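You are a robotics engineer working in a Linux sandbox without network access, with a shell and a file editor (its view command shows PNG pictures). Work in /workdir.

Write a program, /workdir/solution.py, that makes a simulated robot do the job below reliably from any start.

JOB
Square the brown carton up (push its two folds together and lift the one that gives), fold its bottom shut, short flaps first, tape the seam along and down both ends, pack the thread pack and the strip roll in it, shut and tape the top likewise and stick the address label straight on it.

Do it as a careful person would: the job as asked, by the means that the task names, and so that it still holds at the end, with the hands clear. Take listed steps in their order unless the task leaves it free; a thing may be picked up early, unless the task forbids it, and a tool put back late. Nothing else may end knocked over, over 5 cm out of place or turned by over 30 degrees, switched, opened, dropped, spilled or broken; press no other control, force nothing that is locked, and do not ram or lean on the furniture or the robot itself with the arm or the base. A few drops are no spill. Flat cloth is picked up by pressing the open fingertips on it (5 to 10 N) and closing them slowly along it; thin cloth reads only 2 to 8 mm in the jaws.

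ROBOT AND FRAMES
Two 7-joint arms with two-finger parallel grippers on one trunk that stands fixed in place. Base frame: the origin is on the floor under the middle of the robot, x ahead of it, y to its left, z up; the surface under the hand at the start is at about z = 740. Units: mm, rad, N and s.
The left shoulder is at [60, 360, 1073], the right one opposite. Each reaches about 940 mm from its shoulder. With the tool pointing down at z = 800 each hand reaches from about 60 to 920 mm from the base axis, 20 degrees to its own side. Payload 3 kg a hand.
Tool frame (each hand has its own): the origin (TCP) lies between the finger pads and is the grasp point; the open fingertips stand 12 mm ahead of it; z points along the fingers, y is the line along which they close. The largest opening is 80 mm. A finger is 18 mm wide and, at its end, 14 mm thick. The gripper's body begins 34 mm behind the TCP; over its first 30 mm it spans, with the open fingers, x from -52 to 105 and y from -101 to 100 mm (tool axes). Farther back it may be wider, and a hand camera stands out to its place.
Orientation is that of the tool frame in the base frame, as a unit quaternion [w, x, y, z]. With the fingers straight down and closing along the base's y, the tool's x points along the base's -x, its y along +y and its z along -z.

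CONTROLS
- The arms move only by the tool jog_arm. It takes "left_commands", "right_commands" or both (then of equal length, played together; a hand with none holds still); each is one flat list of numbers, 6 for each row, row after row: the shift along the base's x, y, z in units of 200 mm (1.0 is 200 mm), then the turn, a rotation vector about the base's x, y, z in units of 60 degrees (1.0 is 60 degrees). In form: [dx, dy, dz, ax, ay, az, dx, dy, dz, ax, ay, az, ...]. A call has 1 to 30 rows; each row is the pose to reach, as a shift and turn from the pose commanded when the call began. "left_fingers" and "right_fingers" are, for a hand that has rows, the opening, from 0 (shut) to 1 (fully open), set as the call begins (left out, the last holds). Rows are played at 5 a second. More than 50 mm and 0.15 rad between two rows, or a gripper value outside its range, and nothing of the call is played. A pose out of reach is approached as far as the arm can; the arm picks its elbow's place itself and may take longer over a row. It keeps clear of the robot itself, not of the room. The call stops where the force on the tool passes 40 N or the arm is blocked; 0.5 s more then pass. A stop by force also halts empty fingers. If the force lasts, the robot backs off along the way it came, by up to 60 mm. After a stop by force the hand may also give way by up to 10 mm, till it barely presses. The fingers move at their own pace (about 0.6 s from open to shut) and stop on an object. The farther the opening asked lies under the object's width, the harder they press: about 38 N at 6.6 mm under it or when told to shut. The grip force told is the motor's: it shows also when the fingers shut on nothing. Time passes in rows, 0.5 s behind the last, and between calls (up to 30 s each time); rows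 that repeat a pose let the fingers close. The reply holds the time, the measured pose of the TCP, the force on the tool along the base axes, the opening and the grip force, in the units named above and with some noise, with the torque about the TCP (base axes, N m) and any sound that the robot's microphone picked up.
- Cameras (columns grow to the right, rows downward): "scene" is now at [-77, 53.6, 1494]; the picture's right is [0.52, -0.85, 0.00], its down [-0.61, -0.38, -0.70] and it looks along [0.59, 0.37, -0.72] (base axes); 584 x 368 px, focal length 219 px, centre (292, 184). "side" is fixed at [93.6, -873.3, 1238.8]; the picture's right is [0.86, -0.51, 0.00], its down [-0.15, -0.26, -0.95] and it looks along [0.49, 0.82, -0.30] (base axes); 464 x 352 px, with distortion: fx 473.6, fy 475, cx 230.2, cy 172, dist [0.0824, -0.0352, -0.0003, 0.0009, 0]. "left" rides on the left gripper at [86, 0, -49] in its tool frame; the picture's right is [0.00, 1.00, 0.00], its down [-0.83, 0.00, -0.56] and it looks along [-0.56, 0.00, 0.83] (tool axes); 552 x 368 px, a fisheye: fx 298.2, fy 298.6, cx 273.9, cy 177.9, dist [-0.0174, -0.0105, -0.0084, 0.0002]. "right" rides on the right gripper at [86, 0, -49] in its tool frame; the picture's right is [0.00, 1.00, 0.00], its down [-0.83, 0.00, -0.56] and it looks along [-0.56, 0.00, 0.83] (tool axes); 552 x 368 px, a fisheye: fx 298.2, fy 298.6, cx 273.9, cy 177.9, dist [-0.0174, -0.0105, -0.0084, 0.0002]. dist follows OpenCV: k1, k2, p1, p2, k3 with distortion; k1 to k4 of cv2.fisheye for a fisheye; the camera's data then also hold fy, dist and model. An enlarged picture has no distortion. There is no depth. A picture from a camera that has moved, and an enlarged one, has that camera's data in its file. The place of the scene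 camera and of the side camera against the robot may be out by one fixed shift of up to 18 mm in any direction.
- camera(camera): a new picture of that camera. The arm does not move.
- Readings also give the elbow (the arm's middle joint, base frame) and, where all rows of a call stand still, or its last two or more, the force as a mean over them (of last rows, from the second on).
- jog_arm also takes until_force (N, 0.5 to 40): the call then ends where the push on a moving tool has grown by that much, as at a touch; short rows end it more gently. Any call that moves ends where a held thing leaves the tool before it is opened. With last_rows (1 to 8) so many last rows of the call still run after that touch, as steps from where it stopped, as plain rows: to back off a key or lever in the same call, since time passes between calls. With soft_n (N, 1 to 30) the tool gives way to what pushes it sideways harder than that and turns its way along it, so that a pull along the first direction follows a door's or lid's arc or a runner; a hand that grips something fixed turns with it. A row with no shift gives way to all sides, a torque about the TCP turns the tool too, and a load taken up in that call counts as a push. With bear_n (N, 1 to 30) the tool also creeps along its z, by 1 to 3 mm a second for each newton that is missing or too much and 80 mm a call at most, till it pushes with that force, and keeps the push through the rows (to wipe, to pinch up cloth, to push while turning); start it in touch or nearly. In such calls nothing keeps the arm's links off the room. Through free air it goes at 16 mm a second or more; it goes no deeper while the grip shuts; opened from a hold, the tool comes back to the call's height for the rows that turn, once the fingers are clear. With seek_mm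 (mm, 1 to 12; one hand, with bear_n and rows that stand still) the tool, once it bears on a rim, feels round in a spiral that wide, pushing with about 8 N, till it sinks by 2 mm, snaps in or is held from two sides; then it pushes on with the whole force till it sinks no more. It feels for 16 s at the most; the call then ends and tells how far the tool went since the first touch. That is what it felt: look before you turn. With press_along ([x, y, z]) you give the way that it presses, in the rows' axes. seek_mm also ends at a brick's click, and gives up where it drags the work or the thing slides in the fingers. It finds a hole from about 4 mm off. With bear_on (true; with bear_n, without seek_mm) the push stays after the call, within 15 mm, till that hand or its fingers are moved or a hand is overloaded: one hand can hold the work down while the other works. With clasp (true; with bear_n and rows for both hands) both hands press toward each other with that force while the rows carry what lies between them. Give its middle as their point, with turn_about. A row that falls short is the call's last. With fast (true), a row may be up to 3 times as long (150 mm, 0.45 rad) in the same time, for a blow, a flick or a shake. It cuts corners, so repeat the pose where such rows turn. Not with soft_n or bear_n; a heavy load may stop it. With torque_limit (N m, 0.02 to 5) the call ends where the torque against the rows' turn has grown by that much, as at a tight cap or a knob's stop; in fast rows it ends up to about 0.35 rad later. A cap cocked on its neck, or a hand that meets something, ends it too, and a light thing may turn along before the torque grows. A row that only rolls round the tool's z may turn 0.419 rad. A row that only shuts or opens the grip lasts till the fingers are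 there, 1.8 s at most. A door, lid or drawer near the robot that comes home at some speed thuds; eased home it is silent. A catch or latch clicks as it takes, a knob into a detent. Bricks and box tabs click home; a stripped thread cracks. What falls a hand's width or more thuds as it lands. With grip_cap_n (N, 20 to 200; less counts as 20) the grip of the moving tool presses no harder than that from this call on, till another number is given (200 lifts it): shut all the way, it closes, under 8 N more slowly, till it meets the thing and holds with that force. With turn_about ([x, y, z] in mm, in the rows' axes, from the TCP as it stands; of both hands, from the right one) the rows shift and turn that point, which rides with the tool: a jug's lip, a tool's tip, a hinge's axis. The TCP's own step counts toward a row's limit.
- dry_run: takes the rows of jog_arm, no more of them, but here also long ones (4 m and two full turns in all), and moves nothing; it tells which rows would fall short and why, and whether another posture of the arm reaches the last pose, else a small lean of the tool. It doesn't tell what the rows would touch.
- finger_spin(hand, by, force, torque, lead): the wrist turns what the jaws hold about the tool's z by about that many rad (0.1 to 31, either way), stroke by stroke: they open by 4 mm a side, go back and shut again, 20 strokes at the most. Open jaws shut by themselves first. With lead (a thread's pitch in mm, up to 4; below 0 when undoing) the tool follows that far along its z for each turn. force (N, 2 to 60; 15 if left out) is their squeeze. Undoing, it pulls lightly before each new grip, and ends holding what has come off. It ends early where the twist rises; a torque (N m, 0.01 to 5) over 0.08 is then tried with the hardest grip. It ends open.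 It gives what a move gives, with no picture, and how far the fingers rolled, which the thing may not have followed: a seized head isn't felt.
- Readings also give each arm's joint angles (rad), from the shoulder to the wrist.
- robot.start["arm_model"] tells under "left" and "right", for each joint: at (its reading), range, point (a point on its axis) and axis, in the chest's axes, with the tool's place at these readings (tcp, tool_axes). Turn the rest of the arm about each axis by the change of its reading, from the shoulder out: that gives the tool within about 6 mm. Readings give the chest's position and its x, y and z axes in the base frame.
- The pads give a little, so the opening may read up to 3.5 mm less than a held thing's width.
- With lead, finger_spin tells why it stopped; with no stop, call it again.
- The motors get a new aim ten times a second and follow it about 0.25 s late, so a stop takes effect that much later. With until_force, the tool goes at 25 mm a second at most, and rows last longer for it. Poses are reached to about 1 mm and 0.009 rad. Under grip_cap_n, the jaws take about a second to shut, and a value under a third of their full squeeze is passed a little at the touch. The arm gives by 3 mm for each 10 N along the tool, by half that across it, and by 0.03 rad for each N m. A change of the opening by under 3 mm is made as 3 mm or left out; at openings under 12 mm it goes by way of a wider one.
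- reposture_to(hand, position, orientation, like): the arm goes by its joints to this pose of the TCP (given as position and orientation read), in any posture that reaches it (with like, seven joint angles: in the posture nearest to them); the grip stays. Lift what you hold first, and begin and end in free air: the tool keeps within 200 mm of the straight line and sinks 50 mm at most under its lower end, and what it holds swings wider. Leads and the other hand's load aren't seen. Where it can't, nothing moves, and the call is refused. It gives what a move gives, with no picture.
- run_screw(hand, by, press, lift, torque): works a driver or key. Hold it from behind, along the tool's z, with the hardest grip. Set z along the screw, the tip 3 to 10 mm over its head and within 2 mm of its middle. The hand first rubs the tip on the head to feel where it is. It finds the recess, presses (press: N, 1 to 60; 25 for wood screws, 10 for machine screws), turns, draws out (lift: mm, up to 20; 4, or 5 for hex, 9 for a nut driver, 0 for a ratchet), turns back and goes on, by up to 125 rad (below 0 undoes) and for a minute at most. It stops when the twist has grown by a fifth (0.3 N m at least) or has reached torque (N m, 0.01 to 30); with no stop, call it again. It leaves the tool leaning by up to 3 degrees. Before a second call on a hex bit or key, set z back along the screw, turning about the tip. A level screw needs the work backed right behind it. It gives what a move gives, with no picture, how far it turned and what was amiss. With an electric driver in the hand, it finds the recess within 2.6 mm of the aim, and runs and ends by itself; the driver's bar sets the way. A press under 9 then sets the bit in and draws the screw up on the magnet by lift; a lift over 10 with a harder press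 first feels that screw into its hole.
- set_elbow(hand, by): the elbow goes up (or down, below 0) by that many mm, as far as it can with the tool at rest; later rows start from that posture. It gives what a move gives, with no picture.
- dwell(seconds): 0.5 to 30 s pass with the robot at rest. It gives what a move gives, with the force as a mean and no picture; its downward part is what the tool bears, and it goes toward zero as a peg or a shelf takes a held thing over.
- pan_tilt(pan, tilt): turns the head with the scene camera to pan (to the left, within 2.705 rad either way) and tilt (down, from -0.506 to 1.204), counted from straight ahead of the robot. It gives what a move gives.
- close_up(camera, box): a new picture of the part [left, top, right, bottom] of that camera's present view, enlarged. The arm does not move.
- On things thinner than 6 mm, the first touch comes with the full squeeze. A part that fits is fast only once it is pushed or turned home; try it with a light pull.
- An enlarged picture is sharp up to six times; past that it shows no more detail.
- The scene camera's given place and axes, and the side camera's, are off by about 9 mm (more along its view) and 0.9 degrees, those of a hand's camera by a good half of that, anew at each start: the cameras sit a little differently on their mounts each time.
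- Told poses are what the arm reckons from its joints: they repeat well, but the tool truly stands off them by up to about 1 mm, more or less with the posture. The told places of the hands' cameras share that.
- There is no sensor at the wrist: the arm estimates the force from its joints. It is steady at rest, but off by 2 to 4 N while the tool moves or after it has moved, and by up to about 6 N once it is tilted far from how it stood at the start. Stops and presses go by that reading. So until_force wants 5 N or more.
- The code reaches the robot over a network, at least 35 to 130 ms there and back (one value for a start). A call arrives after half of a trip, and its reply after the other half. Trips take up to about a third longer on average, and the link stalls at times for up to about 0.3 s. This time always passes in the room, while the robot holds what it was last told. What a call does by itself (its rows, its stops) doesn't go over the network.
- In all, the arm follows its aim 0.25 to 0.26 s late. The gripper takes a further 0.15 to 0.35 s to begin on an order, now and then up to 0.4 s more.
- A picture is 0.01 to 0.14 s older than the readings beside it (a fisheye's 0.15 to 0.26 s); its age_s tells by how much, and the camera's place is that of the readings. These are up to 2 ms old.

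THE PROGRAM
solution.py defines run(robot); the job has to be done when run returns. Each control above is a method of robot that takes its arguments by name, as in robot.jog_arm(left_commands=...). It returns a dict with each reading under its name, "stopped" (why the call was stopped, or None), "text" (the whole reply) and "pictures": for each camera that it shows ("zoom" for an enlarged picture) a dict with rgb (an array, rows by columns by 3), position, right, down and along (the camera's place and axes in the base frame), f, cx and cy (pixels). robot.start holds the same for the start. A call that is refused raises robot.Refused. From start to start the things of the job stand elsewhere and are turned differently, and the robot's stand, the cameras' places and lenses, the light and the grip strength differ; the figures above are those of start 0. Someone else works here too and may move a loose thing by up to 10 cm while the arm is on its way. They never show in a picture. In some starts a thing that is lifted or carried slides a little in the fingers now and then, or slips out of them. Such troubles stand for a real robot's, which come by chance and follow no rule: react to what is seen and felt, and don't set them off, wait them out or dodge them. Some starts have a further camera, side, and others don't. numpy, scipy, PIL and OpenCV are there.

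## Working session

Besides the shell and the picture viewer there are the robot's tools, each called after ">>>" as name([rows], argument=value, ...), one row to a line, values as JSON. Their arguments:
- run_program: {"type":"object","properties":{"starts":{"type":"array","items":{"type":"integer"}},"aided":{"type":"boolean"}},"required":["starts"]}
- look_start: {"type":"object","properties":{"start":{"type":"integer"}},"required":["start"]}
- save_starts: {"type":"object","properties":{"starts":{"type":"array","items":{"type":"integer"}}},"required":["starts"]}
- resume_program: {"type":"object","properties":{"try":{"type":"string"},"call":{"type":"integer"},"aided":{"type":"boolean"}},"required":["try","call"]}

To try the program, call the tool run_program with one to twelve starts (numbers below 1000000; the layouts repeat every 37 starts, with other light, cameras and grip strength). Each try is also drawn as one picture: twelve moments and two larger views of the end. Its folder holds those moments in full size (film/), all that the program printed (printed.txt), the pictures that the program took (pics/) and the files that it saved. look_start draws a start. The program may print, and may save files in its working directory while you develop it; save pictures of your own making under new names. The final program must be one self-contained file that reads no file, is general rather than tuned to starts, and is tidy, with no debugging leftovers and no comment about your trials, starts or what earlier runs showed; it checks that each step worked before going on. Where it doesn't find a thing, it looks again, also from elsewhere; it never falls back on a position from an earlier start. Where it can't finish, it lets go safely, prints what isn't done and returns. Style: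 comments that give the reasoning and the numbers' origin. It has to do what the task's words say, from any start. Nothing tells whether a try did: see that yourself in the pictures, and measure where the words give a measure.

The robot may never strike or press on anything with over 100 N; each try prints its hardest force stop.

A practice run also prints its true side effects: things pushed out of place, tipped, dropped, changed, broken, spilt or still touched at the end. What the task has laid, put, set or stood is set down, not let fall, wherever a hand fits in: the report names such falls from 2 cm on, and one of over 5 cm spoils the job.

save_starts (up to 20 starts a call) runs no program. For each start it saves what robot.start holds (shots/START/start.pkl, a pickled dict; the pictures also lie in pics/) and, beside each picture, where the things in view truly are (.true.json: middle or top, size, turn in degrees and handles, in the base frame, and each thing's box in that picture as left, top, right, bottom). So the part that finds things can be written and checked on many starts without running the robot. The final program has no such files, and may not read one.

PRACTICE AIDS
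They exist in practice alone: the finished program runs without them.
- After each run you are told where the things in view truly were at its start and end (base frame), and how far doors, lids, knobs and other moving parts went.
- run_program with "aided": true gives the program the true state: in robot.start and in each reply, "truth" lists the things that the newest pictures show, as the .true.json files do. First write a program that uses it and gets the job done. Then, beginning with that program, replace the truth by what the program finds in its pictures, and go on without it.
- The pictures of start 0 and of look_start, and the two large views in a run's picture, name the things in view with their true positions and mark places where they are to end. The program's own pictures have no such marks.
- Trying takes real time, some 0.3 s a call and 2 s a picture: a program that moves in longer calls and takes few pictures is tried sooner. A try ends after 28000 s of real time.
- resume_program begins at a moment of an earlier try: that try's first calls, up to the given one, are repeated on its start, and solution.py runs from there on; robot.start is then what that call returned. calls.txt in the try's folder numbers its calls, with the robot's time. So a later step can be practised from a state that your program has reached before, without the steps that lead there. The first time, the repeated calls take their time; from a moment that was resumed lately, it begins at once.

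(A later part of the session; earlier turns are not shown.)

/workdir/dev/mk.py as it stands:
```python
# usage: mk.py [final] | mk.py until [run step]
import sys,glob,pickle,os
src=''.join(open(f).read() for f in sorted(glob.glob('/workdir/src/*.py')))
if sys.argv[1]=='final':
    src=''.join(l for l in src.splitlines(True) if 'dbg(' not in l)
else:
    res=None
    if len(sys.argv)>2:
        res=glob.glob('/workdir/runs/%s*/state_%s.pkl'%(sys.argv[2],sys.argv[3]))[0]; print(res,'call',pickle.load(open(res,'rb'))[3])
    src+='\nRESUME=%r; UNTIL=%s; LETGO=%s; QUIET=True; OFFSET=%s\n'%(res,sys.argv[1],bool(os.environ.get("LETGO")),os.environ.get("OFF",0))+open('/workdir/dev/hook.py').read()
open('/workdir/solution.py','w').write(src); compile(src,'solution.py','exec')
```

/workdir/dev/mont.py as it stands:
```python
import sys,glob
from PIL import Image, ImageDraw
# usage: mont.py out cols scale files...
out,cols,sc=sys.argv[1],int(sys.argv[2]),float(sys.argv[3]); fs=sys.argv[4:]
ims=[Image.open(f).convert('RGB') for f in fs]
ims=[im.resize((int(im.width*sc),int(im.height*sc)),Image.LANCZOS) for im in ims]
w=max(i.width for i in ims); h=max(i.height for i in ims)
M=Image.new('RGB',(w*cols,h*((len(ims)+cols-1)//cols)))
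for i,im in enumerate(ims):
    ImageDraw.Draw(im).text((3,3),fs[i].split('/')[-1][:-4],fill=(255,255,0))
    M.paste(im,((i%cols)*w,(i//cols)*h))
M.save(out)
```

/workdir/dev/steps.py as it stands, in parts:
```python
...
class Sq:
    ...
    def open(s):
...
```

```bash
cd /workdir; sed -n 560,780p src/f_job.py
```

```text
        """The inner finger of each open hand pushes a short flap in and down past shut, so that it stays."""
        arms = self.arms

        def astride(out, up):
            return pair((vec(0, out + 40, ON_FLAPS + 60.5 + up), down()))

        for _ in range(2):
            across = self.carton - (0, 0, 90)
            arms.move(astride(140, 200), astride(130, 40), at=across, fingers=80, step=30)
            arms.move(*(astride(*p) for p in ((95, 38), (82, 33), (82, -26))), at=across, step=5)
            arms.move(*(astride(*p) for p in ((84, -30), (86, -33), (89, -35), (92, -36), (95, -36))), at=across, step=2, hold=10)
            arms.move(astride(82, -15), astride(82, 30), at=across, step=10)
            arms.move(astride(82, 100), at=across)
            if self.measure_flaps(ON_FLAPS, 90, 0)[:2].min() > 65:
                return
        raise Trouble("the short flaps spring back")

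    def fold_bottom_sides(self):
        """Turns the carton by one long flap till the seam points ahead, then folds both long flaps."""
        arms, start = self.arms, self.carton - (0, 0, 90)
        self.rest([LEFT])
        pinch = (vec(71.75, 0, ON_FLAPS + 99.5), down(90))
        arms.go(RIGHT, (pinch[0] + 75 * Z, pinch[1]), at=start, fingers=30)
        arms.go(RIGHT, pinch, at=start, step=15)
        if not 1.5 < arms.grip(RIGHT, 0) < 6:
            raise Trouble("the long flap isn't between the fingers")
        end = self.bench - (0, 0, 90)
        arms.go(RIGHT, *(arms.absolute(pinch, start + (end - start) * k, None) for k in np.arange(1, 10) / 9), hold=1)
        arms.grip(RIGHT, 30)
        arms.shift([RIGHT], 60 * Z, step=20)
        self.carton = self.bench.copy()
        self.measure_flaps(ON_FLAPS, 90, 0, hidden=True)
        for hand, pose in at_long_flaps(ON_FLAPS, 128, 160, 70).items():
            arms.swing(hand, pose, FOLDING, at=self.carton)
        arms.move(at_long_flaps(ON_FLAPS, 38, 60, 70), at=self.carton, fingers=40)
        arms.move(*(at_long_flaps(ON_FLAPS, *folding(a, np.interp(a, (30, 80), (58, 42))), 70)
                    for a in (0, 20, 40, 55, 70, 80, 88)),
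                  at_long_flaps(ON_FLAPS, -42, 8, 70), at=self.carton, step=4, hold=15)
        self.leave_flaps(ON_FLAPS)

    def leave_flaps(self, middle):
        """The long flaps spring back about half way; from there one hand can shut both."""
        self.arms.move(*(at_long_flaps(middle, *p, 70) for p in ((-27, 45), (28, 70), (110, 130))), at=self.carton, step=15)
        if self.measure_flaps(middle, 90, 45, hidden=True)[2:].min() < 28:
            raise Trouble("the long flaps spring back")

    def spread(self):
        """Bends the top's long flaps outward, to make room for the body of the hand that packs."""
        arms = self.arms
        over = spreading(0) + (-4, 0)
        for hand, pose in at_long_flaps(ON_BOTTOM, 100, 200, 45).items():
            arms.swing(hand, pose, FOLDING, at=self.carton)
        arms.move(at_long_flaps(ON_BOTTOM, *(over + (0, 60)), 45), at_long_flaps(ON_BOTTOM, *(over + (0, 25)), 45),
                  at=self.carton, fingers=40)
        arms.move(*(at_long_flaps(ON_BOTTOM, *p, 45) for p in (over, *map(spreading, (0, 10, 20, 30, 45, 60, 75, 90, 100)))),
                  at=self.carton, step=5, hold=10)
        arms.move(*(at_long_flaps(ON_BOTTOM, *p, 45) for p in (*map(spreading, (90, 75, 60, 45)), (120, 120))),
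                  at=self.carton, step=12)
        if self.measure_flaps(ON_BOTTOM, 0, -50)[2:].max() > -35:
            raise Trouble("the long flaps don't stay spread")

    def pack(self, thing):
        """The pack goes in at the far end and the roll at the other, each with the hand's camera towards
        the middle, where there is room for it. The hand's body stops at the rim, the goods 10 over the floor."""
        arms, low = self.arms, 805
        if thing is PACK:
            (x, y), yaw, inward = (25, 10), 0, 0
        else:
            x, y, _ = max(block((-44, 44), (-10, 10), (797,)), key=lambda p: np.linalg.norm(self.packed - p, axis=1).min())
            yaw, inward = -180 * (x < 0), -12 * np.sign(x)
        self.rest()
        for _ in range(4):
            _, position, _ = self.take(thing)
            over = placed(vec(x + inward, y, low + 190), self.carton)
            if (self.carry(LEFT, (vec(*position[:2], over[2]), None), step=25)
                    and self.carry_over(LEFT, over, yaw + self.carton[2])
                    and self.carry(LEFT, (vec(x + inward, y, low + 48), None), at=self.carton, step=15)
                    and self.carry(LEFT, (vec(x, y, low + 44), None), (vec(x, y, low), None), at=self.carton, step=4, hold=1)):
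                dbg(self, "in", arms.force(LEFT))
                del self.held[LEFT]
                arms.grip(LEFT, self.lie[thing].width + 10)
                arms.go(LEFT, (vec(x, y, low + 44), None), (vec(x + inward, y, low + 50), None), at=self.carton, step=15)
            self.packed = self.look_inside(thing)
            if self.packed is not None:
                del self.where[thing]
                self.measure_flaps(ON_BOTTOM, 0, -55)
                return
            self.measure_flaps(ON_BOTTOM, 0, -55)
            self.rest()
        raise Trouble(f"the {thing.name} keeps slipping out")

    def look_inside(self, thing):
        """The places, in the carton's axes, that show the thing's colour in there; None if it isn't in."""
        self.arms.rise([LEFT], 995)
        self.arms.hover(LEFT, placed(vec(60, 0, 1000), self.carton), self.carton[2])
        self.arms.go(LEFT, (vec(53, 0, 990), rot(Y, 28) @ down()), at=self.carton, fingers=80)    # the camera looks down
        view, cells = self.view(LEFT), block(range(-96, 97, 4), range(-68, 69, 4), (797,))
        seen = cells[sample(view.likeness(thing.colour), view.pixels(placed(cells, self.carton))[None])[0] > 0]
        dbg(self, "inside", 16 * len(seen), seen.sum(0) / max(len(seen), 1))
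        return seen if len(seen) > 60 else None     # 1000 mm2, less than half the roll's end

    def fold_top(self):
        """The goods keep the short flaps from being bent past shut, so one hand holds them down while the
        other brings the first long flap over them."""
        arms, rim = self.arms, ON_BOTTOM + LONG_HINGE

        def astride(out, up):
            return {LEFT: (vec(out + 40, 0, rim + 10.5 + up), down(-90)), RIGHT: (vec(-out - 40, 0, rim + 10.5 + up), down(90))}

        def fold(hand):
            arms.swing(hand, at_long_flaps(ON_BOTTOM, 130, 150, 70)[hand], FOLDING, at=self.carton)
            arms.go(hand, *(at_long_flaps(ON_BOTTOM, *p, 70)[hand] for p in ((110, 60), (100, -8), folding(-80) - (0, 8))),
                    at=self.carton, fingers=50, step=15)
            arms.go(hand, *(at_long_flaps(ON_BOTTOM, *folding(a), 70)[hand]
                            for a in (-80, -70, -55, -40, -20, 0, 20, 40, 55, 70, 80)), at=self.carton, step=6, hold=1)

        shut = at_long_flaps(ON_BOTTOM, *(folding(90, 42) - (0, 6)), 70)
        arms.move({LEFT: (vec(170, 114, rim + 200), None), RIGHT: (vec(-170, -114, rim + 200), None)},
                  astride(130, 130), astride(130, 40), at=self.carton, fingers=80)
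        arms.move(*(astride(*p) for p in ((95, 38), (82, 33), (82, -13))), at=self.carton, step=5, hold=10)
        arms.move(astride(82, 30), astride(100, 90), at=self.carton, step=12)
        arms.go(RIGHT, (vec(-100, -250, rim + 190), None), at=self.carton)
        arms.go(LEFT, (vec(0, 40, rim + 110), None), (vec(0, 40, rim + 50), None), at=self.carton)
        arms.go(LEFT, (vec(0, 40, rim + 8), None), at=self.carton, step=5, hold=1)
        fold(RIGHT)
        arms.go(LEFT, (vec(0, 40, rim + 60), None), (vec(0, 220, rim + 200), None), at=self.carton, step=20)
        arms.go(RIGHT, shut[RIGHT], at=self.carton, step=3, hold=1)
        fold(LEFT)
        arms.move(shut, at=self.carton, step=3, hold=25)
        self.leave_flaps(ON_BOTTOM)

    # ------------------------------------------------------------ taping

    def hold_shut(self, top, x):
        """The left hand, open across the seam, presses both long flaps down with about 15 N."""
        self.arms.hover(LEFT, placed(vec(x, 0, top + 120), self.carton), self.carton[2])
        self.arms.go(LEFT, (vec(x, 0, top + 65), None), at=self.carton, fingers=70)
        self.arms.go(LEFT, (vec(x, 0, top + 17), None), at=self.carton, step=5)
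        self.arms.go(LEFT, (vec(x, 0, top + 5), None), at=self.carton, step=1.5, hold=1)    # shut flaps are stiff
        dbg(self, "hold", self.arms.force(LEFT))

    def stand_off(self, top):
        self.arms.shift([LEFT], 27 * Z, step=6)
        self.arms.rise([LEFT], top + 100)
        self.arms.hover(LEFT, placed(vec(40, 230, top + 130), self.carton))

    def fetch_gun(self):
        """Takes the gun and turns it upright beside the carton. If it has slid in the fingers, they hold it
        less firmly, and if it has fallen, the arm may be twisted: then it is put back and taken anew."""
        arms = self.arms
        for attempt in range(8):
            if GUN in self.fallen:
                self.take(GUN)
                self.put_back(RIGHT)
                self.measure_struck()
                self.realign()
                self.rest()
            self.take(GUN)
            if not (self.carry(RIGHT, *gun_route(self.where[GUN], (*GUN_SPOT, -90)), *GUN_RISING, step=30)
                    and self.keeps(RIGHT, lambda: arms.swing(RIGHT, GUN_READY, TAPING, at=self.bench))):
                continue
            swivel, sunk = self.seat()
            if abs(swivel) < 3 + attempt and abs(sunk) < 6 + attempt:
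                return
            self.return_gun()
        raise Trouble("the tape gun keeps slipping")

    def measure_struck(self):
        """The carton's place after the gun may have hit it, its long flaps being taped or not."""
        self.measure_flaps(self.middle, 90, 60, hidden=True)

    def realign(self):
        """Sets the carton back if it has been shoved off the work place."""
        if np.any(np.abs(self.carton - self.bench) > (30, 30, 10)):
            self.rest()
            self.tip(HALF_WIDE, self.middle + vec(0, 10, 1), (0, 26), 0, 50, FOLDING, by=0)
            self.measure_struck()

    def right_gun(self):
        """A gun that has slipped out may lie cramped, stand on an edge or lie plate up: gets it back
        onto its plate, in the open."""
        arms = self.arms
        self.measure_struck()
        self.rest([LEFT])
        by_carton = CELLS[..., 1] > min(placed(CARTON_PLAN, self.carton)[:, 1].min(), self.bench[1] - HALF_WIDE) - 15
        self.where[FALLEN_GUN] = self.where[GUN]
        for _ in range(10):
            place = self.where[GUN] = self.find(FALLEN_GUN)
            lie = self.lie[FALLEN_GUN]
            grip, roll = vec(-lie.back, 0, lie.grip), placed(lie.solids[1], place)
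            side = {ON_ROLLER: 1, ON_ROLL: -1}.get(lie, 0)      # where the hand leans out to topple it
            hand = [part + grip for part in (*hand_solids(50)[1], block((-45, 45), (0, 215 * side), (0,)))]
            cramped = by_carton | BY_LEAFLET & (np.linalg.norm(roll.mean(0)[:2] - IN_THE_OPEN) > 100)
            if lie is not ON_HEAD and (footprint([*lie.solids, *hand], [place]) & cramped).any():
                self.draw_gun(vec(*roll.mean(0)[:2], roll[:, 2].max() + 12))
            elif lie is ON_PLATE:
                self.fallen.remove(GUN)
                return
            else:
                arms.hover(RIGHT, placed(vec(-lie.back, 0, max(lie.grip + 100, 960)), place), place[2])
                arms.grip(RIGHT, 50)
                if not arms.go(RIGHT, (grip, None), at=place, step=8, until_force=10):
                    self.topple_gun(place, side) if side else self.flip_gun(place)
        raise Trouble("the tape gun doesn't get back onto its plate")

    def draw_gun(self, roll):
        """The shut fingers press on the gun's roll with 10 N and draw it into the open, to the right first.
        Close to the carton, the hand turns its narrow side to that and presses off the roll's middle."""
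        arms = self.arms
        room = distance(footprint([CARTON_PLAN], [self.carton]))
        for yaw, aside in ((0, 0), (90, -20 * Y), (180, 20 * X)):
            route = [vec(x, y, yaw) + aside for x, y in (roll[:2], (roll[0], min(roll[1], -200)), IN_THE_OPEN)]
            if room[footprint(hand_solids(0)[1], along(route))].min() > 10:
                break
        else:
            raise Trouble("the tape gun has fallen where the hand doesn't fit")
        arms.hover(RIGHT, vec(*route[0][:2], 1020), yaw)
        arms.go(RIGHT, (vec(*route[0][:2], 930), None), fingers=0, step=15)
        if arms.go(RIGHT, (roll + aside - 12 * Z, None), step=4, until_force=8):
            height = arms.aim[RIGHT][0][2] - 3
            arms.go(RIGHT, *((vec(x, y, height), None) for x, y, _ in route), step=10)
```

```bash
cd /workdir; cat src/d_arms.py src/c_things.py src/e_plan.py
```

```text
# ---------------------------------------------------------------- moving

def mirrored(pose):
    """The right hand's twin of a pose of the left hand."""
    flip = np.diag([1.0, -1.0, 1.0])
    return flip @ pose[0], flip @ pose[1] @ flip


def pair(pose):
    return {LEFT: pose, RIGHT: mirrored(pose)}


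class Arms:
    """The robot's controls in terms of poses: (position, rotation matrix), either of which may be None
    to keep it. With `at`, poses are given in the axes of a thing that stands at that place."""

    def __init__(self, robot):
        self.robot, self.now, self.heard = robot, dict(robot.start), ""
        self.aim = {hand: self.pose(hand) for hand, _ in SIDES}

    def call(self, name, **arguments):
        reply = getattr(self.robot, name)(**arguments)
        self.now.update(reply)
        self.heard += "".join(line for line in reply["text"].splitlines() if line.startswith("heard"))
        return reply

    def pose(self, hand):
        w, x, y, z = self.now[hand + "_orientation"]
        return vec(*self.now[hand + "_position"]), Rotation.from_quat([x, y, z, w]).as_matrix()

    def opening(self, hand):
        return self.now[hand + "_opening"]

    def force(self, hand):
        return vec(*self.now[hand + "_force"])

    @staticmethod
    def absolute(pose, at, last):
        return (last[0] if pose[0] is None else placed(pose[0], at),
                last[1] if pose[1] is None else rot(Z, at[2]) @ pose[1])

    def move(self, *waypoints, at=(0, 0, 0), step=40, turn=8, hold=0, fingers=None, **options):
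        """Moves straight through the waypoints ({hand: pose}) by at most `step` and `turn` a row, and
        waits `hold` rows. True if a touch that was asked for ended it."""
        hands = [hand for hand, _ in SIDES if any(hand in w for w in waypoints)]
        rows = [{hand: self.aim[hand] for hand in hands}]
        for waypoint in waypoints:
            ways = {}
            for hand, (p, r) in rows[-1].items():
                to_p, to_r = self.absolute(waypoint.get(hand, (None, None)), at, (p, r))
                ways[hand] = p, r, to_p - p, Rotation.from_matrix(to_r @ r.T).as_rotvec()
            count = max(1, int(np.ceil(max(max(np.linalg.norm(shift) / step, np.degrees(np.linalg.norm(spin)) / turn)
                                           for _, _, shift, spin in ways.values()) - 1e-6)))
            rows += [{hand: (p + shift * k, Rotation.from_rotvec(spin * k).as_matrix() @ r)
                      for hand, (p, r, shift, spin) in ways.items()} for k in np.arange(1, count + 1) / count]
        rows = rows[1:] + rows[-1:] * hold
        if fingers is not None:
            options.update({hand + "_fingers": min(fingers / 80, 1) for hand in hands})
        for part in np.array_split(np.array(rows), np.ceil(len(rows) / 30)):
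            for hand in hands:
                p0, r0 = self.aim[hand]
                options[hand + "_commands"] = [float(v) for p, r in (row[hand] for row in part) for v in (
                    *(p - p0) / 200, *Rotation.from_matrix(r @ r0.T).as_rotvec() / (np.pi / 3))]
            reply = self.call("jog_arm", **options)
            self.aim.update(part[-1])
            if reply["stopped"]:
                self.aim = {hand: self.pose(hand) for hand, _ in SIDES}
                if "as much as was asked" in reply["stopped"]:
                    return True
                raise Trouble(reply["stopped"])
            for hand in hands:
                if "out of reach" in reply["text"] and np.linalg.norm(self.pose(hand)[0] - self.aim[hand][0]) > 5:
                    self.aim[hand] = self.pose(hand)
                    raise Trouble(f"the {hand} hand doesn't reach its pose")
        return False

    def go(self, hand, *poses, **options):
        return self.move(*({hand: pose} for pose in poses), **options)

    def shift(self, hands, by, **options):
        return self.move({hand: (self.aim[hand][0] + by, None) for hand in hands}, **options)

    def rise(self, hands, height):
        ways = {hand: (vec(*self.aim[hand][0][:2], height), None) for hand in hands if self.aim[hand][0][2] < height - 1}
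        if ways:
            self.move(ways)

    def grip(self, hand, opening, **options):
        self.go(hand, (None, None), fingers=opening, hold=4, **options)
        return self.opening(hand)

    def tuck(self):
        """Raises the left elbow, which brings it in, away from the wall."""
        if self.now["left_elbow"][1] > 320:
            self.call("set_elbow", hand=LEFT, by=150)

    def solve(self, hand, pose, like):
        """The joint angles for this pose that Newton's method reaches from those in `like`."""
        model, angles = self.now["arm_model"][hand], vec(*like)
        for _ in range(25):
            turn, origin, points, axes = np.eye(3), vec(*self.now["chest position"]), [], []
            for point, axis, change in zip(model["point"], model["axis"], angles - model["at"]):
                points.append(turn @ point + origin)
                axes.append(turn @ axis)
                spin = rot(axis, np.degrees(change))
                origin, turn = origin + turn @ (point - spin @ point), turn @ spin
            tcp = turn @ model["tcp"] + origin
            miss = np.r_[(pose[0] - tcp) / 1000, Rotation.from_matrix(pose[1] @ model["tool_axes"] @ turn.T).as_rotvec()]
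            slopes = np.hstack([np.cross(axes, tcp - points) / 1000, axes]).T
            step = slopes.T @ np.linalg.solve(slopes @ slopes.T + 1e-4 * np.eye(6), miss)
            angles = np.clip(angles + step / max(1, np.abs(step).max() / 0.4), *np.transpose(model["range"]))
        return angles.tolist()

    def swing(self, hand, pose, like, at=(0, 0, 0)):
        """Goes by the joints. The posture is given exactly, which leaves the arm no choice of elbow."""
        position, turn = pose = self.absolute(pose, at, self.aim[hand])
        x, y, z, w = Rotation.from_matrix(turn).as_quat().tolist()
        reply = self.call("reposture_to", hand=hand, position=position.tolist(), orientation=[w, x, y, z],
                          like=self.solve(hand, pose, like))
        self.aim[hand] = pose
        if reply["stopped"]:
            self.aim = {hand: self.pose(hand) for hand, _ in SIDES}
            raise Trouble(reply["stopped"])

    def hover(self, hand, position, yaw=0):
        """Swings to there with the fingers down, or as far that way as the arm reaches at that height.
        Straight moves that turn the hand, or that raise the upper arm through the vertical, carry the elbow
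        outward, and the wall is near. So the shoulder stays square, or turns inward where the upper arm
        leans ahead (from 560 out at z = 1040, nearer when lower)."""
        side, height = dict(SIDES)[hand], position[2]
        across, ahead = 360 - side * position[1], position[0] - 60
        inward = np.arctan2(across, ahead)
        out = min(np.hypot(across, ahead), np.interp(height, (900, 1110), (800, 735)))
        position = vec(60 + out * np.cos(inward), side * (360 - out * np.sin(inward)), height)
        shoulder = max(inward + 0.2, 0) * (out > 560 + 0.7 * (height - 1040))
        try:
            self.swing(hand, (position, down(yaw)), [shoulder, 0, inward - shoulder, 2.2, 0, 1, inward + side * np.radians(yaw)])
        except self.robot.Refused:      # a swing needs more room beside the other arm than a straight move
            self.go(hand, (position, down(yaw)))


# Postures (the same numbers serve either arm). All keep the elbow in, as there is a wall on the left.
PUSHING = [0.1, -0.12, -0.1, 2.71, 0.6, 0.65, -2.1]
CLASPING = [0.18, 0.3, 0.01, 2.6, 1.97, 1.18, -0.59]
TIPPING = [0.14, 0.44, -0.03, 2.5, 2.0, 1.5, -1.4]
FOLDING = [0.1, 0.4, 0.0, 2.4, 1.6, 1.3, 0.3]
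TAPING = [0.45, 1.0, -0.4, 1.3, 2.0, 1.57, 1.4]
PEELING = [-0.06, 0.64, 0.33, 1.9, -2.04, 0.69, 0.45]


# ---------------------------------------------------------------- poses of the hands at the carton
# A fingertip ends 12 beyond the TCP and is 18 wide, hence the 12s and 9s.

def from_hinge(across, height):
    """A point of the carton's cross-section while it is pushed open, from the left hinge of its bottom wall."""
    return vec(0, 100 - across, TABLE + 3.5 + height)


def pusher(angle, press, lift, lean):
    """The left hand against the foot of the left wall, leaning away so that the wall misses its body."""
    finger, side = vec(sin(lean), -cos(lean)), vec(cos(lean), sin(lean))
    height = -2.5 + 12 * cos(lean) + 9 * sin(lean)
    tip, body = vec(0, height) + 9 * side + 12 * finger, vec(0, height) + 50 * side - 45 * finger
    by_tip = -tip[0] - 3.5 * sin(angle) - np.tan(np.radians(lean)) * min(tip[1], 0)
    by_body = (vec(-sin(angle), cos(angle)) @ body - 3.5) / sin(angle)
    return from_hinge(min(by_tip, by_body) + press, height + lift), rot(X, -lean) @ down(-90)


def lifter(angle, press, lift=0):
    """The right hand with the edge of its fingertips in the groove of the right fold, which rises as the
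    carton opens. Flat, it must push on the upper layer alone: a push on the lower one holds the carton shut."""
    lean = np.interp(angle, (10, 50), (25, 0))
    edge = vec(200, lift + np.interp(angle, (10, 30), (1.3, 0))) + (140 - press) * vec(cos(angle), sin(angle))
    tcp = edge + 12 * vec(sin(lean), cos(lean)) + 9 * vec(cos(lean), -sin(lean))
    return from_hinge(*tcp), rot(X, lean) @ down(90)


def bender(angle, press, gap):
    """The right hand astride that fold, 50 open: one fingertip on the top wall, one at the side wall."""
    square, lean = min(angle, 90), np.interp(angle, (100, 125), (15, 0))
    height = 140 * sin(square) + 3.5 + gap - 50 * sin(15)
    fold = vec(200 + 140 * cos(square) + 3.5 * sin(square), 140 * sin(square) - 3.5 * cos(square))
    across = max(fold[0] - (fold[1] - height) * np.tan(np.radians(15)), 200 + (3.5 + height * cos(square)) / sin(square))
    upper = (vec(across - press, height) + 50 * vec(-cos(15), sin(15))
             + 140 * vec(cos(angle) - cos(square), sin(angle) - sin(square)))
    tcp = upper - 25 * vec(-cos(lean), sin(lean)) + 12 * vec(sin(lean), cos(lean))
    return from_hinge(*tcp), rot(X, lean) @ down()


def slanted(out, height, slant):
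    """Both hands from the sides, fingertips at this place, `slant` off the vertical, cameras on top."""
    turn = rot(X, -slant) @ down(90)
    return pair((vec(0, out, height) - 12 * turn[:, 2], turn))


def at_long_flaps(middle, out, up, slant):
    return slanted(71.75 + out, middle + LONG_HINGE + up, slant)


def spreading(angle):
    """Fingertips (out, up from the hinge), slanted by 45, that bend a long flap outward by this angle:
    first the finger's side leads the flap's edge, then its tip takes over, 50 from the hinge."""
    along, normal = vec(sin(angle), cos(angle)), vec(-cos(angle), sin(angle))
    if angle < 45:
        return (FLAP * along + 1.75 * normal - np.interp(angle, (0, 45), (13, 20)) * vec(sin(45), cos(45))
                - 9 * vec(cos(45), -sin(45)))
    return 50 * along + (1.75 + 9 * cos(angle - 45)) * normal


def folding(angle, reach=50):
    """Fingertips, slanted by 70, that hold a long flap at this angle from outside."""
    along, normal = vec(-sin(angle), cos(angle)), vec(cos(angle), sin(angle))
    if angle < -70:
        return FLAP * along + 1.75 * normal - (FLAP - reach) * vec(sin(70), cos(70)) + 9 * vec(cos(70), -sin(70))
    return reach * along + (1.75 + 9 * abs(cos(angle + 70))) * normal


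def peeling(skew):
    """Fingers that dip by 38 towards the label's end, `skew` off its length, closing on its faces."""
    ahead, up = rot(Y, 38) @ X, rot(Y, 38) @ Z
    finger = rot(up, skew) @ ahead
    return np.column_stack([np.cross(up, finger), up, finger])


GUN_GRIP = 6                # the gun is gripped as near its heavy head as the roll leaves room for a finger
ROLLER = (172.0, 37.5)      # its roller from that grip: along the handle, and across it
GUN_SPOT = (500, -250)      # right of the work place, with room for the gun to turn all round
GUN_TILT = 35               # held level, its weight would swivel it between the pads of a weak grip


def gun_tilted(place, tilt=GUN_TILT, lift=30):
    """The hand's pose that raises the gun's tail, its head being `lift` over the table. The wrist can't
    tilt a gun whose head points left or back, so that one is held level."""
    tilt *= np.interp(place[2], (45, 90), (1, 0))
    return placed(vec(130 * (1 - cos(tilt)), 0, 770 + lift + 170 * sin(tilt)), place), down(place[2]) @ rot(Y, tilt)


def gun_lifting(place):
    """The table bears the head till the gun is tilted. The arm reaches that pose only up to x = 690."""
    near = vec(min(place[0], 650), *place[1:])
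    return [*(gun_tilted(place + k * (near - place), k * GUN_TILT, 3) for k in np.linspace(0, 1, 5)), gun_tilted(near)]


def gun_route(start, end):
    """Poses that bring the lifted gun from before one place to before another. It is heavy enough to knock
    things over if it falls, so its head stays low, and it turns only at its spot."""
    turning = [(*GUN_SPOT, yaw) for yaw in np.linspace(start[2], end[2], 7)]
    return [gun_tilted(place) for place in ((GUN_SPOT[0], *start[1:]), *turning, (GUN_SPOT[0], *end[1:]))]


GUN_RISING = [gun_tilted((*GUN_SPOT, -90), tilt) for tilt in np.linspace(GUN_TILT, 90, 5)]      # till it hangs


def roller_in_hand(length, seat):
    return rot(Y, seat[0]) @ -vec(length, ROLLER[1], 0) + seat[1] * Z


def gun_pose(roller, lean, length=ROLLER[0], seat=(0, 0), force=np.zeros(3)):
    """The right hand's pose that puts the gun's roller there, level, the handle leaning towards the robot by
    `lean`. Arm and grip give by 0.3 mm/N and 0.04 rad/N m, so the pose lies deeper by what `force` takes."""
    handle = vec(sin(lean), 0, -cos(lean))
    turn = np.column_stack([-handle, np.cross(-Y, handle), Y]) @ rot(Y, -seat[0])
    lever = turn @ roller_in_hand(length, seat)
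    return (roller - lever - 0.3 * force,
            Rotation.from_rotvec(-0.04 * np.cross(lever, force) / 1000).as_matrix() @ turn)


# ---------------------------------------------------------------- the things

class Lie:
    """One way in which a thing may lie: its solids (z from the floor), the yaws to try when looking for it,
    and the width that the jaws read when the TCP is at the height `grip`, `back` behind its origin."""

    def __init__(self, solids, yaws, width=None, grip=None, plate=None, back=0):
        self.solids, self.yaws, self.width, self.grip, self.plate, self.back = solids, yaws, width, grip, plate, back


class Thing:
    """What to look for: its colour, the hand that looks at it from `back` before and `above` over it, and
    its lies: first the usual one, then any that it may fall into."""

    def __init__(self, name, colour, hand, back, above, *lies):
        self.name, self.colour, self.hand, self.back, self.lies = name, colour, hand, back, lies
        self.solids = lies[0].solids
        self.top = max(s[:, 2].max() for s in self.solids)
        self.look_height = self.top + above


def gun_lie(roll, pitch, height, back):
    """The gun's handle, roll, tape and side plate: rolled about the handle, the head raised by `pitch`.
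    It is gripped so far `back` along the handle."""
    tape = vec(*((x, y, z) for x, y in ((118, 50), (168, -45), (189, -37)) for z in (-24, 24)))
    parts = (block((-114, 17), (-11, 11), (-13, 13)), drum(73, 25, 53, (-24, 24)), tape,
             vec((0, 34, -27), (105, 34, -27), (180, -40, -27), (0, -21, -27)))
    *solids, plate = (part @ rot(X, -roll) @ rot(Y, pitch) + (TABLE + height) * Z for part in parts)
    return Lie(solids, ALL_ROUND, 22, TABLE + height - back * sin(pitch), plate, back * cos(pitch))


ANY_YAW, ALL_ROUND = range(-90, 90, 5), range(-125, 235, 5)     # the latter as the right wrist can turn
# At yaw 0 the flat carton's folds lie left and right, and its bottom flaps point at the robot. It has
# two layers, each a long wall (200, flaps out to 116) and a short one (140, flaps out to 112).
FLAT = Thing("carton", brown, LEFT, 114, 290, Lie(
    [block((-116, 116), (-170, 30), (749, 752.5)), block((-112, 112), (30, 170), (744, 749)),
     block((-116, 116), (-30, 170), (740, 743.5)), block((-112, 112), (-170, -30), (742, 746))], ANY_YAW))
# The goods are held by their top 14 mm, as the hand's body doesn't fit into the carton.
PACK = Thing("thread pack", purple, LEFT, 35, 190,
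             Lie([block((-52.5, 52.5), (-19, 19), (740, 790))], ANY_YAW, 37, 788),
             Lie([block((-52.5, 52.5), (-25, 25), (740, 778))], ANY_YAW, 49, 777))
# Of the roll, the orange parts beside its paper band.
ROLL = Thing("strip roll", orange, LEFT, 35, 190,
             Lie([drum(0, 0, 26.7, (774, 790))], [0], 52.4, 788),
             Lie([drum(0, 0, 26.7, ends) @ rot(X, 90) + 766.7 * Z for ends in ((-25, -9), (9, 25))], ANY_YAW, 49, 786))
# Of the gun, its red handle and hub, about the place where the handle is gripped.
GUN = Thing("tape gun", red, RIGHT, 60, 220, Lie(
    [block((-114, 17), (-10.5, 10.5), (757, 783)), drum(71.5, 26.5, 36.5, (797, 799))], ANY_YAW, 22, 770))
ON_PLATE, FLIPPED, ON_HEAD = gun_lie(0, 0, 30, 0), gun_lie(180, 4, 25, 85), gun_lie(-90, -48, 126, 85)
ON_ROLLER, ON_ROLL = gun_lie(90, 7, 25, 45), gun_lie(-90, 21, 51, 45)
FALLEN_GUN = Thing("fallen tape gun", red_or_tape, RIGHT, 124, 316, ON_PLATE, FLIPPED, ON_ROLLER, ON_ROLL, ON_HEAD)
LABEL = Thing("address label", white, LEFT, 50, 170, Lie([block((-57, 57), (-38, 38), (814.5, 815))], range(-60, 61, 5)))
THINGS = (FLAT, PACK, ROLL, GUN, LABEL)
GUN_BODY = [block((-116, 10), (-11, 11), (740, 781)), drum(69, 26, 57, (740, 798)), block((60, 192), (-52, 0), (740, 798))]
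FEEDER = [block((-57, 86), (-60, 60), (740, 815))]

CARD, SLOT = 3.5, 3     # the card's thickness, and what a flap is narrower than its wall on each side
HALF_LONG, HALF_WIDE = 100 + CARD, 70 + CARD      # the squared carton's outside
LONG_HINGE, SHORT_HINGE, FLAP = 46, 42, 70      # hinges from the middle of the walls, and a flap's length
ON_FLAPS, ON_BOTTOM = 856.0, 787.75     # height of that middle, bottom up on open flaps and upright


def opened(angle, upper, lower):
    """The opened carton about its middle, the seam along x, with this angle between its walls and its
    flaps (two short, two long) at those angles: 0 is in line with the wall and 90 is shut."""
    walls, flaps, short_side = [], [], 70 * vec(cos(angle), sin(angle), 0)
    for i, (middle, way, half, hinge) in enumerate(((100 * X, angle - 90, 70, SHORT_HINGE), (-100 * X, angle + 90, 70, SHORT_HINGE),
                                                    (short_side, 90, 100, LONG_HINGE), (-short_side, -90, 100, LONG_HINGE))):
        walls.append(placed(block((0, CARD), (-half, half), (-hinge, hinge)), (*middle[:2], way)))
        for bend, mirror in ((upper[i], 1), (lower[i], -1)):
            flap = block((-CARD / 2, CARD / 2), (SLOT - half, half - SLOT), (0, FLAP)) @ rot(Y, bend) + vec(CARD / 2, 0, hinge)
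            flaps.append(placed(flap * (1, 1, mirror), (*middle[:2], way)))
    return [np.vstack(walls), *flaps]


def standing(middle, place, flaps):
    """The carton on its open top flaps or on its shut bottom, by the height of its middle."""
    return [placed(s + middle * Z, place) for s in opened(90, flaps, [0 if middle == ON_FLAPS else 90] * 4)]


def tube(place, angle):
    """The carton on its front wall, the side walls at this angle to the table."""
    middle = vec(0, -70 * cos(angle), TABLE + CARD + 70 * sin(angle))
    return [placed(s @ vec(-Y, Z, -X) + middle, place) for s in opened(angle, [0] * 4, [0] * 4)]

# ---------------------------------------------------------------- room on the table

PITCH = 4
CELLS = grid((200, 1000), (-520, 700), PITCH)


def footprint(solids, places):
    mask = np.zeros(CELLS.shape[:2], np.uint8)
    for place in places:
        for solid in solids:
            corners = np.rint((placed(solid, place)[:, :2] - CELLS[0, 0]) / PITCH).astype(np.int32)
            cv2.fillConvexPoly(mask, cv2.convexHull(corners[:, ::-1].copy()), 1)
    return mask > 0


def distance(mask):
    return PITCH * cv2.distanceTransform(np.uint8(~mask), cv2.DIST_L2, 5).clip(0, 1000)


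def along(route):
    return [a + (b - a) * k for a, b in zip(route, route[1:]) for k in np.linspace(0, 1, 12)]


def drag_route(start, goal, obstacles):
    """Slide first, round a corner that keeps the flat carton clear of the obstacles, then turn."""
    room, unturned = distance(obstacles), vec(*goal[:2], start[2])

    def merit(corner):
        gaps = [min(room[footprint(FLAT.solids, [p])].min(), 30) for p in along([start, corner, unturned])]
        return np.mean(gaps) + 3 * min(gaps) - (np.linalg.norm(corner - start) + np.linalg.norm(unturned - corner)) / 100

    corners = [start + (unturned - start) * (a, b, 0) for a, b in ((0.5, 0.5), (0.6, 0.1), (1, 0), (0.1, 0.6), (0, 1))]
    return [start, max(corners, key=merit), unturned, goal]


def hand_solids(opening):
    """Seen from above at yaw 0: the open fingers, and the body with its camera."""
    return ([block((-9, 9), (side * opening / 2, side * (opening / 2 + 20)), (0,)) for side in (1, -1)],
            [block((-31, 31), (-101, 101), (0,)), block((-105, 52), (-20, 20), (0,))])
```

```bash
cd /workdir; cat dev/lg.py; cat dev/off.py; ls runs/110_start33 runs/110_start33/pics | head -40; tail -15 runs/110_start33/printed.txt | cut -c1-250; tail -12 runs/112_start24/printed.txt | cut -c1-250; cat dev/exp_fallen.py; cat dev/drops.py; cat dev/multi.py
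```

```text
import sys,json,glob
L=[json.loads(l) for l in open(glob.glob(f'/workdir/runs/{sys.argv[1]}*')[0]+'/log.jsonl')]
for l in L:
    r=l['r']
    if int(sys.argv[2])<=l['n']<=int(sys.argv[3]) and l['name'] not in('camera','dwell'):
        print(l['n'],l['name'][:3],*[ '%s %s F%s o%s'%(h[0].upper(),r[h+'_position'],r[h+'_force'],r[h+'_opening']) for h in('left','right') if h+'_commands' in l['args'] or l['args'].get('hand')==h],(r['stopped'] or '')[:60])
import glob,json,os
exec(open('/workdir/dev/vt.py').read())
for f in('c_things','d_arms','e_plan'): exec(open(f'/workdir/src/{f}.py').read())
def loadpic(f):
    p=json.load(open(f+'.json')); p['rgb']=cv2.imread(f+'.png')[...,::-1].copy(); return p
class Run:
    def __init__(s,r):
        s.dir=(glob.glob(f'/workdir/runs/{r}') or glob.glob(f'/workdir/runs/{r}*'))[0]; s.L=[json.loads(l) for l in open(s.dir+'/log.jsonl')]
        pics=sorted(f[:-4] for f in glob.glob(s.dir+'/pics/*.png') if not os.path.basename(f).startswith('000'))
        cams=[l for l in s.L if l['name']=='camera']; s.pic={l['n']:(f,l['args']['camera']) for l,f in zip(cams,pics[-len(cams):])}
        s.cam={c:Camera() for c in('scene','left','right')}
        st=sorted(glob.glob(s.dir+'/state_*.pkl') or glob.glob('/workdir/runs/07[79]_'+s.dir.split('_')[-1]+'/state_*.pkl'),key=lambda f:int(f.split('_')[-1][:-4]))[-1]
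        for c,(t,m) in pickle.load(open(st,'rb'))[1]['cams'].items(): s.cam[c].tint,s.cam[c].mount=t,m
    def now(s,n):
        d={}
        for l in s.L:
            if l['n']<=n: d.update(l['r'])
        return d
    def truth(s,n): return {t['name']:t for t in s.now(n)['truth']}
    def view(s,n):
        f,c=s.pic[n]; return View(loadpic(f),s.cam[c],s.now(n).get(c+'_opening') if c!='scene' else None)
runs/110_start33:
aims.pkl
calls.txt
film
film.png
fit_268.png
log.jsonl
pics
printed.txt
solution.py

runs/110_start33/pics:
310_left.json
310_left.png
312_right.json
312_right.png
317_right.json
317_right.png
321_right.json
321_right.png
Traceback (most recent call last):
  File "solution.py", line 1450, in draw_gun
    arms.go(RIGHT, *((vec(x, y, height), None) for x, y, _ in route), step=10)
    ~~~~~~~^^^^^^^^^^^^^^^^^^^^^^^^^^^^^^^^^^^^^^^^^^^^^^^^^^^^^^^^^^^^^^^^^^^
  File "solution.py", line 441, in go
    return self.move(*({hand: pose} for pose in poses), **options)
           ~~~~~~~~~^^^^^^^^^^^^^^^^^^^^^^^^^^^^^^^^^^^^^^^^^^^^^^
  File "solution.py", line 1734, in new
    try: return old(self, *a, **k)
                ~~~^^^^^^^^^^^^^^^
  File "solution.py", line 433, in move
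    raise Trouble(reply["stopped"])
<run_path>.Trouble: stopped in row 3 (right hand): the force on the tool passed its limit at 40 N (the readings are from after the stop); the commanded pose is now the measured one
FAILED stopped in row 3 (right hand): the force on the tool passed its limit at 40 N (the readings are from after the stop); the commanded pose is now the measured one @ 282
                                                                                                                                                                                                                                                          
    ~~~~~~~^^^^^^^^^^^^^^^^^^^^^^^^^^^^^^^^^^^^^^^^^^^^^^^^^^^^^^^^^^^^^^^^^^^
  File "solution.py", line 441, in go
    return self.move(*({hand: pose} for pose in poses), **options)
           ~~~~~~~~~^^^^^^^^^^^^^^^^^^^^^^^^^^^^^^^^^^^^^^^^^^^^^^
  File "solution.py", line 1734, in new
    try: return old(self, *a, **k)
                ~~~^^^^^^^^^^^^^^^
  File "solution.py", line 433, in move
    raise Trouble(reply["stopped"])
<run_path>.Trouble: stopped in row 2 (right hand): the force on the tool passed its limit at 40 N (the readings are from after the stop); the commanded pose is now the measured one
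FAILED stopped in row 2 (right hand): the force on the tool passed its limit at 40 N (the readings are from after the stop); the commanded pose is now the measured one @ 312
                                                                                                                                                                                                                                                          
def exp(job, arms):
    job.carton = job.bench.copy(); job.middle = ON_FLAPS
    place = job.where[GUN]; (x, y, yaw), _ = job.grip_on(GUN, place); job.home[GUN] = place, vec(x, y, 770), yaw
    job.fallen.add(GUN); job.where[GUN] = vec(*arms.pose(RIGHT)[0][:2], 0)
    job.seal(ON_FLAPS)

def drop_at(job, arms, kind, middle):
    top = middle + LONG_HINGE + 1.75; end = HALF_LONG + 8.5
    if kind == 'ready': pass
    elif kind == 'rise1': job.carry(RIGHT, GUN_RISING[-1], step=30)
    elif kind == 'rise0': job.carry(RIGHT, *GUN_RISING[:1:-1], step=30)
    elif kind == 'far': job.carry(RIGHT, gun_pose(vec(end + 25, 0, top + 60), -15), at=job.carton)
    elif kind == 'far2': job.carry(RIGHT, gun_pose(vec(end + 25, -110, top + 70), -20), at=job.carton)
    elif kind == 'farlow': job.carry(RIGHT, gun_pose(vec(end + 25, 0, top + 60), -15), gun_pose(vec(end + 19, 0, top - 42), -15), at=job.carton)
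    elif kind == 'back': job.carry(RIGHT, gun_pose(vec(50, -150, 985), -5), at=job.bench)
    elif kind == 'back2': job.carry(RIGHT, gun_pose(vec(70, -200, 983), -15), at=job.bench)
    if RIGHT in job.held:
        arms.go(RIGHT, (None, None), fingers=60, hold=4)
        del job.held[RIGHT]; job.fallen.add(GUN); job.where[GUN] = vec(*arms.pose(RIGHT)[0][:2], 0)
    print("DROP", kind, "@", DEV["n"], "t=%.0f" % arms.now["clock"])

def drops(job, arms, kinds, middle):
    job.middle = middle
    job.rest(); job.fetch_gun()
    for kind in kinds:
        drop_at(job, arms, kind, middle)
        job.rest(); job.fetch_gun()
        print("RECOVERED", kind)
    job.return_gun()
_wrap("draw_gun", lambda job, r, roll: print("  #%d DRAW" % DEV["n"], roll, job.arms.force(RIGHT)))
_wrap("flip_gun", lambda job, r, *a: print("  #%d FLIP" % DEV["n"]))
_wrap("topple_gun", lambda job, r, *a: print("  #%d TOPPLE" % DEV["n"]))
_wrap("tip", lambda job, r, *a, **k: k.get("by") == 0 and print("  #%d REALIGN" % DEV["n"]))
# multi.py STEP run:call ... < body(exp) : one solution.py for several resumes (picked by the clock)
import sys,glob,os,json
os.system('python3 /workdir/dev/mk.py 12')
s=open('/workdir/solution.py').read(); cases={}
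for a in sys.argv[2:]:
    r,c=a.split(':'); d=glob.glob('/workdir/runs/'+r)[0]
    clock=[json.loads(l) for l in open(d+'/log.jsonl')][int(c)-1]; assert clock['n']==int(c)
    cases[clock['r']['clock']]=(d+'/state_%s.pkl'%sys.argv[1],int(c))
s=s.replace("    job = Job(robot); first = 0\n","    global RESUME, CALL\n    RESUME, CALL = CASES[min(CASES, key=lambda c: abs(c - robot.start['clock']))]\n    job = Job(robot); first = 0\n")
s=s.replace("    for i, (what, step) in enumerate(job.steps()):\n        if i < first","""    A = pickle.load(open(RESUME.rsplit('/', 1)[0] + '/aims.pkl', 'rb')); job.arms.aim = A[max(n for n in A if n <= CALL)]; DEV['n'] = CALL
    try: exp(job, job.arms); print('EXP OK')
    except (Trouble, robot.Refused) as e:
        import traceback; traceback.print_exc(limit=-4, file=sys.stdout); print('FAILED', e, '@', DEV['n'])
    return print(' ' * 3000, 'END')
    for i, (what, step) in enumerate(job.steps()):\n        if i < first""")
s+='\nCASES=%r\n'%cases+open('/workdir/dev/drops.py').read()+sys.stdin.read()
open('/workdir/solution.py','w').write(s); compile(s,'s','exec')
```

```bash
cd /workdir; python3 - <<'E'
import json
for r,a,b in(('110_start33',279,282),('112_start24',310,312)):
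    for l in map(json.loads,open(f'runs/{r}/log.jsonl')):
        if a<=l['n']<=b:
            A=l['args']; c=A.get('right_commands',[])
            print(r,l['n'],{k:v for k,v in A.items() if 'comm' not in k},len(c)//6,[round(200*v,1) for v in c[:3]],[round(200*v,1) for v in c[6:9]],[round(200*v,1) for v in c[-6:-3]]); print('   ',l['r'].get('stopped'),l['r']['right_position'],l['r']['right_force'],l['r']['clock'])
E
grep -n "true\|tape" runs/110_start33/printed.txt | head; tail -3 runs/110_start33/calls.txt | cut -c1-300; cat runs/112_start24/printed.txt | cut -c1-200 | head -20; cat runs/110_start33/printed.txt | cut -c1-200 | head
```

```text
110_start33 279 {'right_fingers': 0.0} 6 [0.0, 0.0, -15.0] [0.0, 0.0, -30.0] [-0.0, 0.0, -90.0]
    None [571.1, -14.3, 930.1] [0.3, 0.3, 0.6] 523.1
110_start33 280 {'until_force': 8} 17 [0.0, 0.0, -4.0] [0.0, 0.0, -8.0] [0.0, 0.0, -68.0]
    None [570.9, -13.8, 862.0] [0.9, -3.0, -1.3] 527.0
110_start33 281 {'until_force': 8} 17 [0.0, 0.0, -4.0] [0.0, 0.0, -8.0] [0.0, 0.0, -68.0]
    stopped in row 15 (right hand): the force on the tool changed by as much as was asked; the commanded pose now lies on the row's line, as far along as the tool got [571.7, -14.2, 811.0] [2.0, -1.3, -0.1] 530.6
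110_start33 282 {} 18 [-0.5, 0.6, -3.0] [-0.5, -9.2, -3.0] [-0.5, -166.5, -3.0]
    stopped in row 3 (right hand): the force on the tool passed its limit at 40 N (the readings are from after the stop); the commanded pose is now the measured one [571.9, -13.9, 811.2] [1.3, -0.6, 0.4] 531.7
112_start24 310 {'right_fingers': 0.0} 6 [0.0, 0.0, -15.0] [0.0, 0.0, -30.0] [0.0, 0.0, -90.0]
    None [627.7, 70.1, 929.7] [0.0, 1.5, 2.4] 581.7
112_start24 311 {'until_force': 8} 21 [0.0, 0.0, -4.0] [0.0, 0.0, -7.9] [0.0, 0.0, -83.5]
    stopped in row 20 (right hand): the force on the tool changed by as much as was asked; the commanded pose now lies on the row's line, as far along as the tool got [627.8, 70.9, 859.4] [-1.7, 0.8, 2.8] 586.3
112_start24 312 {} 23 [-0.0, -0.1, -3.0] [-0.0, -9.8, -3.0] [-0.0, -212.9, -3.0]
    stopped in row 2 (right hand): the force on the tool passed its limit at 40 N (the readings are from after the stop); the commanded pose is now the measured one [628.1, 70.8, 859.5] [0.7, 0.8, 2.1] 587.3
2:  #273 spot fallen tape gun [629.2  52.9 200. ] lie0 tilt0 share 0.71 err [-0.2 -0.9  0. ]
3:  #277 spot fallen tape gun [631.2  54.9 200. ] lie0 tilt0 share 0.71 err [1.8 1.1 0. ]
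280 527.0 s jog_arm
281 530.6 s jog_arm
282 531.7 s jog_arm
  #299 measured [331.2  59.9   0.6  90.   90.   54.5  48.1] 0.82 found [-17.2  -0.9  -0.6] || C [333.0, 131.0, 856.0] y-179.0 t90 bbf:49 btf:0 bw:91 fbf:49 ftf:1 lbf:94 ltf:1 lw:88 rbf:91 rw:88
  #304 spot fallen tape gun [705.6  75.5 185. ] lie3 tilt90 share 0.82 err [0.4 2.4 0. ]
  #308 spot fallen tape gun [704.6  77.5 185. ] lie3 tilt90 share 0.82 err [-0.6  4.4  0. ]
  #312 jog_arm stopped in row 2 (right hand): the force on the tool passed its limit at 40 N (the readings are from after the stop); the commanded pose is now the measured one
Traceback (most recent call last):
  File "solution.py", line 1450, in draw_gun
    arms.go(RIGHT, *((vec(x, y, height), None) for x, y, _ in route), step=10)
    ~~~~~~~^^^^^^^^^^^^^^^^^^^^^^^^^^^^^^^^^^^^^^^^^^^^^^^^^^^^^^^^^^^^^^^^^^^
  File "solution.py", line 441, in go
    return self.move(*({hand: pose} for pose in poses), **options)
           ~~~~~~~~~^^^^^^^^^^^^^^^^^^^^^^^^^^^^^^^^^^^^^^^^^^^^^^
  File "solution.py", line 1734, in new
    try: return old(self, *a, **k)
                ~~~^^^^^^^^^^^^^^^
  File "solution.py", line 433, in move
    raise Trouble(reply["stopped"])
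<run_path>.Trouble: stopped in row 2 (right hand): the force on the tool passed its limit at 40 N (the readings are from after the stop); the commanded pose is now the measured one
FAILED stopped in row 2 (right hand): the force on the tool passed its limit at 40 N (the readings are from after the stop); the commanded pose is now the measured one @ 312
                                                                                                                                                                                                        
  #268 measured [446.6 110.    7.7  90.   90.   59.   48.4] 0.71 found [-0.6 -3.  -7.7] || C [439.0, 183.0, 856.0] y-172.0 t90 bbf:49 btf:0 bw:92 fbf:49 ftf:0 lbf:92 ltf:0 lw:87 rbf:93
  #273 spot fallen tape gun [629.2  52.9 200. ] lie0 tilt0 share 0.71 err [-0.2 -0.9  0. ]
  #277 spot fallen tape gun [631.2  54.9 200. ] lie0 tilt0 share 0.71 err [1.8 1.1 0. ]
  #282 jog_arm stopped in row 3 (right hand): the force on the tool passed its limit at 40 N (the readings are from after the stop); the commanded pose is now the measured one
Traceback (most recent call last):
  File "solution.py", line 1450, in draw_gun
    arms.go(RIGHT, *((vec(x, y, height), None) for x, y, _ in route), step=10)
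    ~~~~~~~^^^^^^^^^^^^^^^^^^^^^^^^^^^^^^^^^^^^^^^^^^^^^^^^^^^^^^^^^^^^^^^^^^^
  File "solution.py", line 441, in go
    return self.move(*({hand: pose} for pose in poses), **options)
```

```bash
cd /workdir; ls runs/110_start33/film runs/112_start24/film; python3 dev/mont.py /tmp/m.png 2 1 runs/110_start33/pics/321_right.png $(ls runs/112_start24/pics/*right.png | tail -1) 
```

```text
runs/110_start33/film:
00_0s.png
01_23s.png
02_45s.png
03_67s.png
04_92s.png
05_118s.png
06_159s.png
07_200s.png
08_269s.png
09_360s.png
10_447s.png
11_532s.png

runs/112_start24/film:
00_0s.png
01_23s.png
02_48s.png
03_78s.png
04_102s.png
05_131s.png
06_165s.png
07_207s.png
08_258s.png
09_382s.png
10_479s.png
11_587s.png
```

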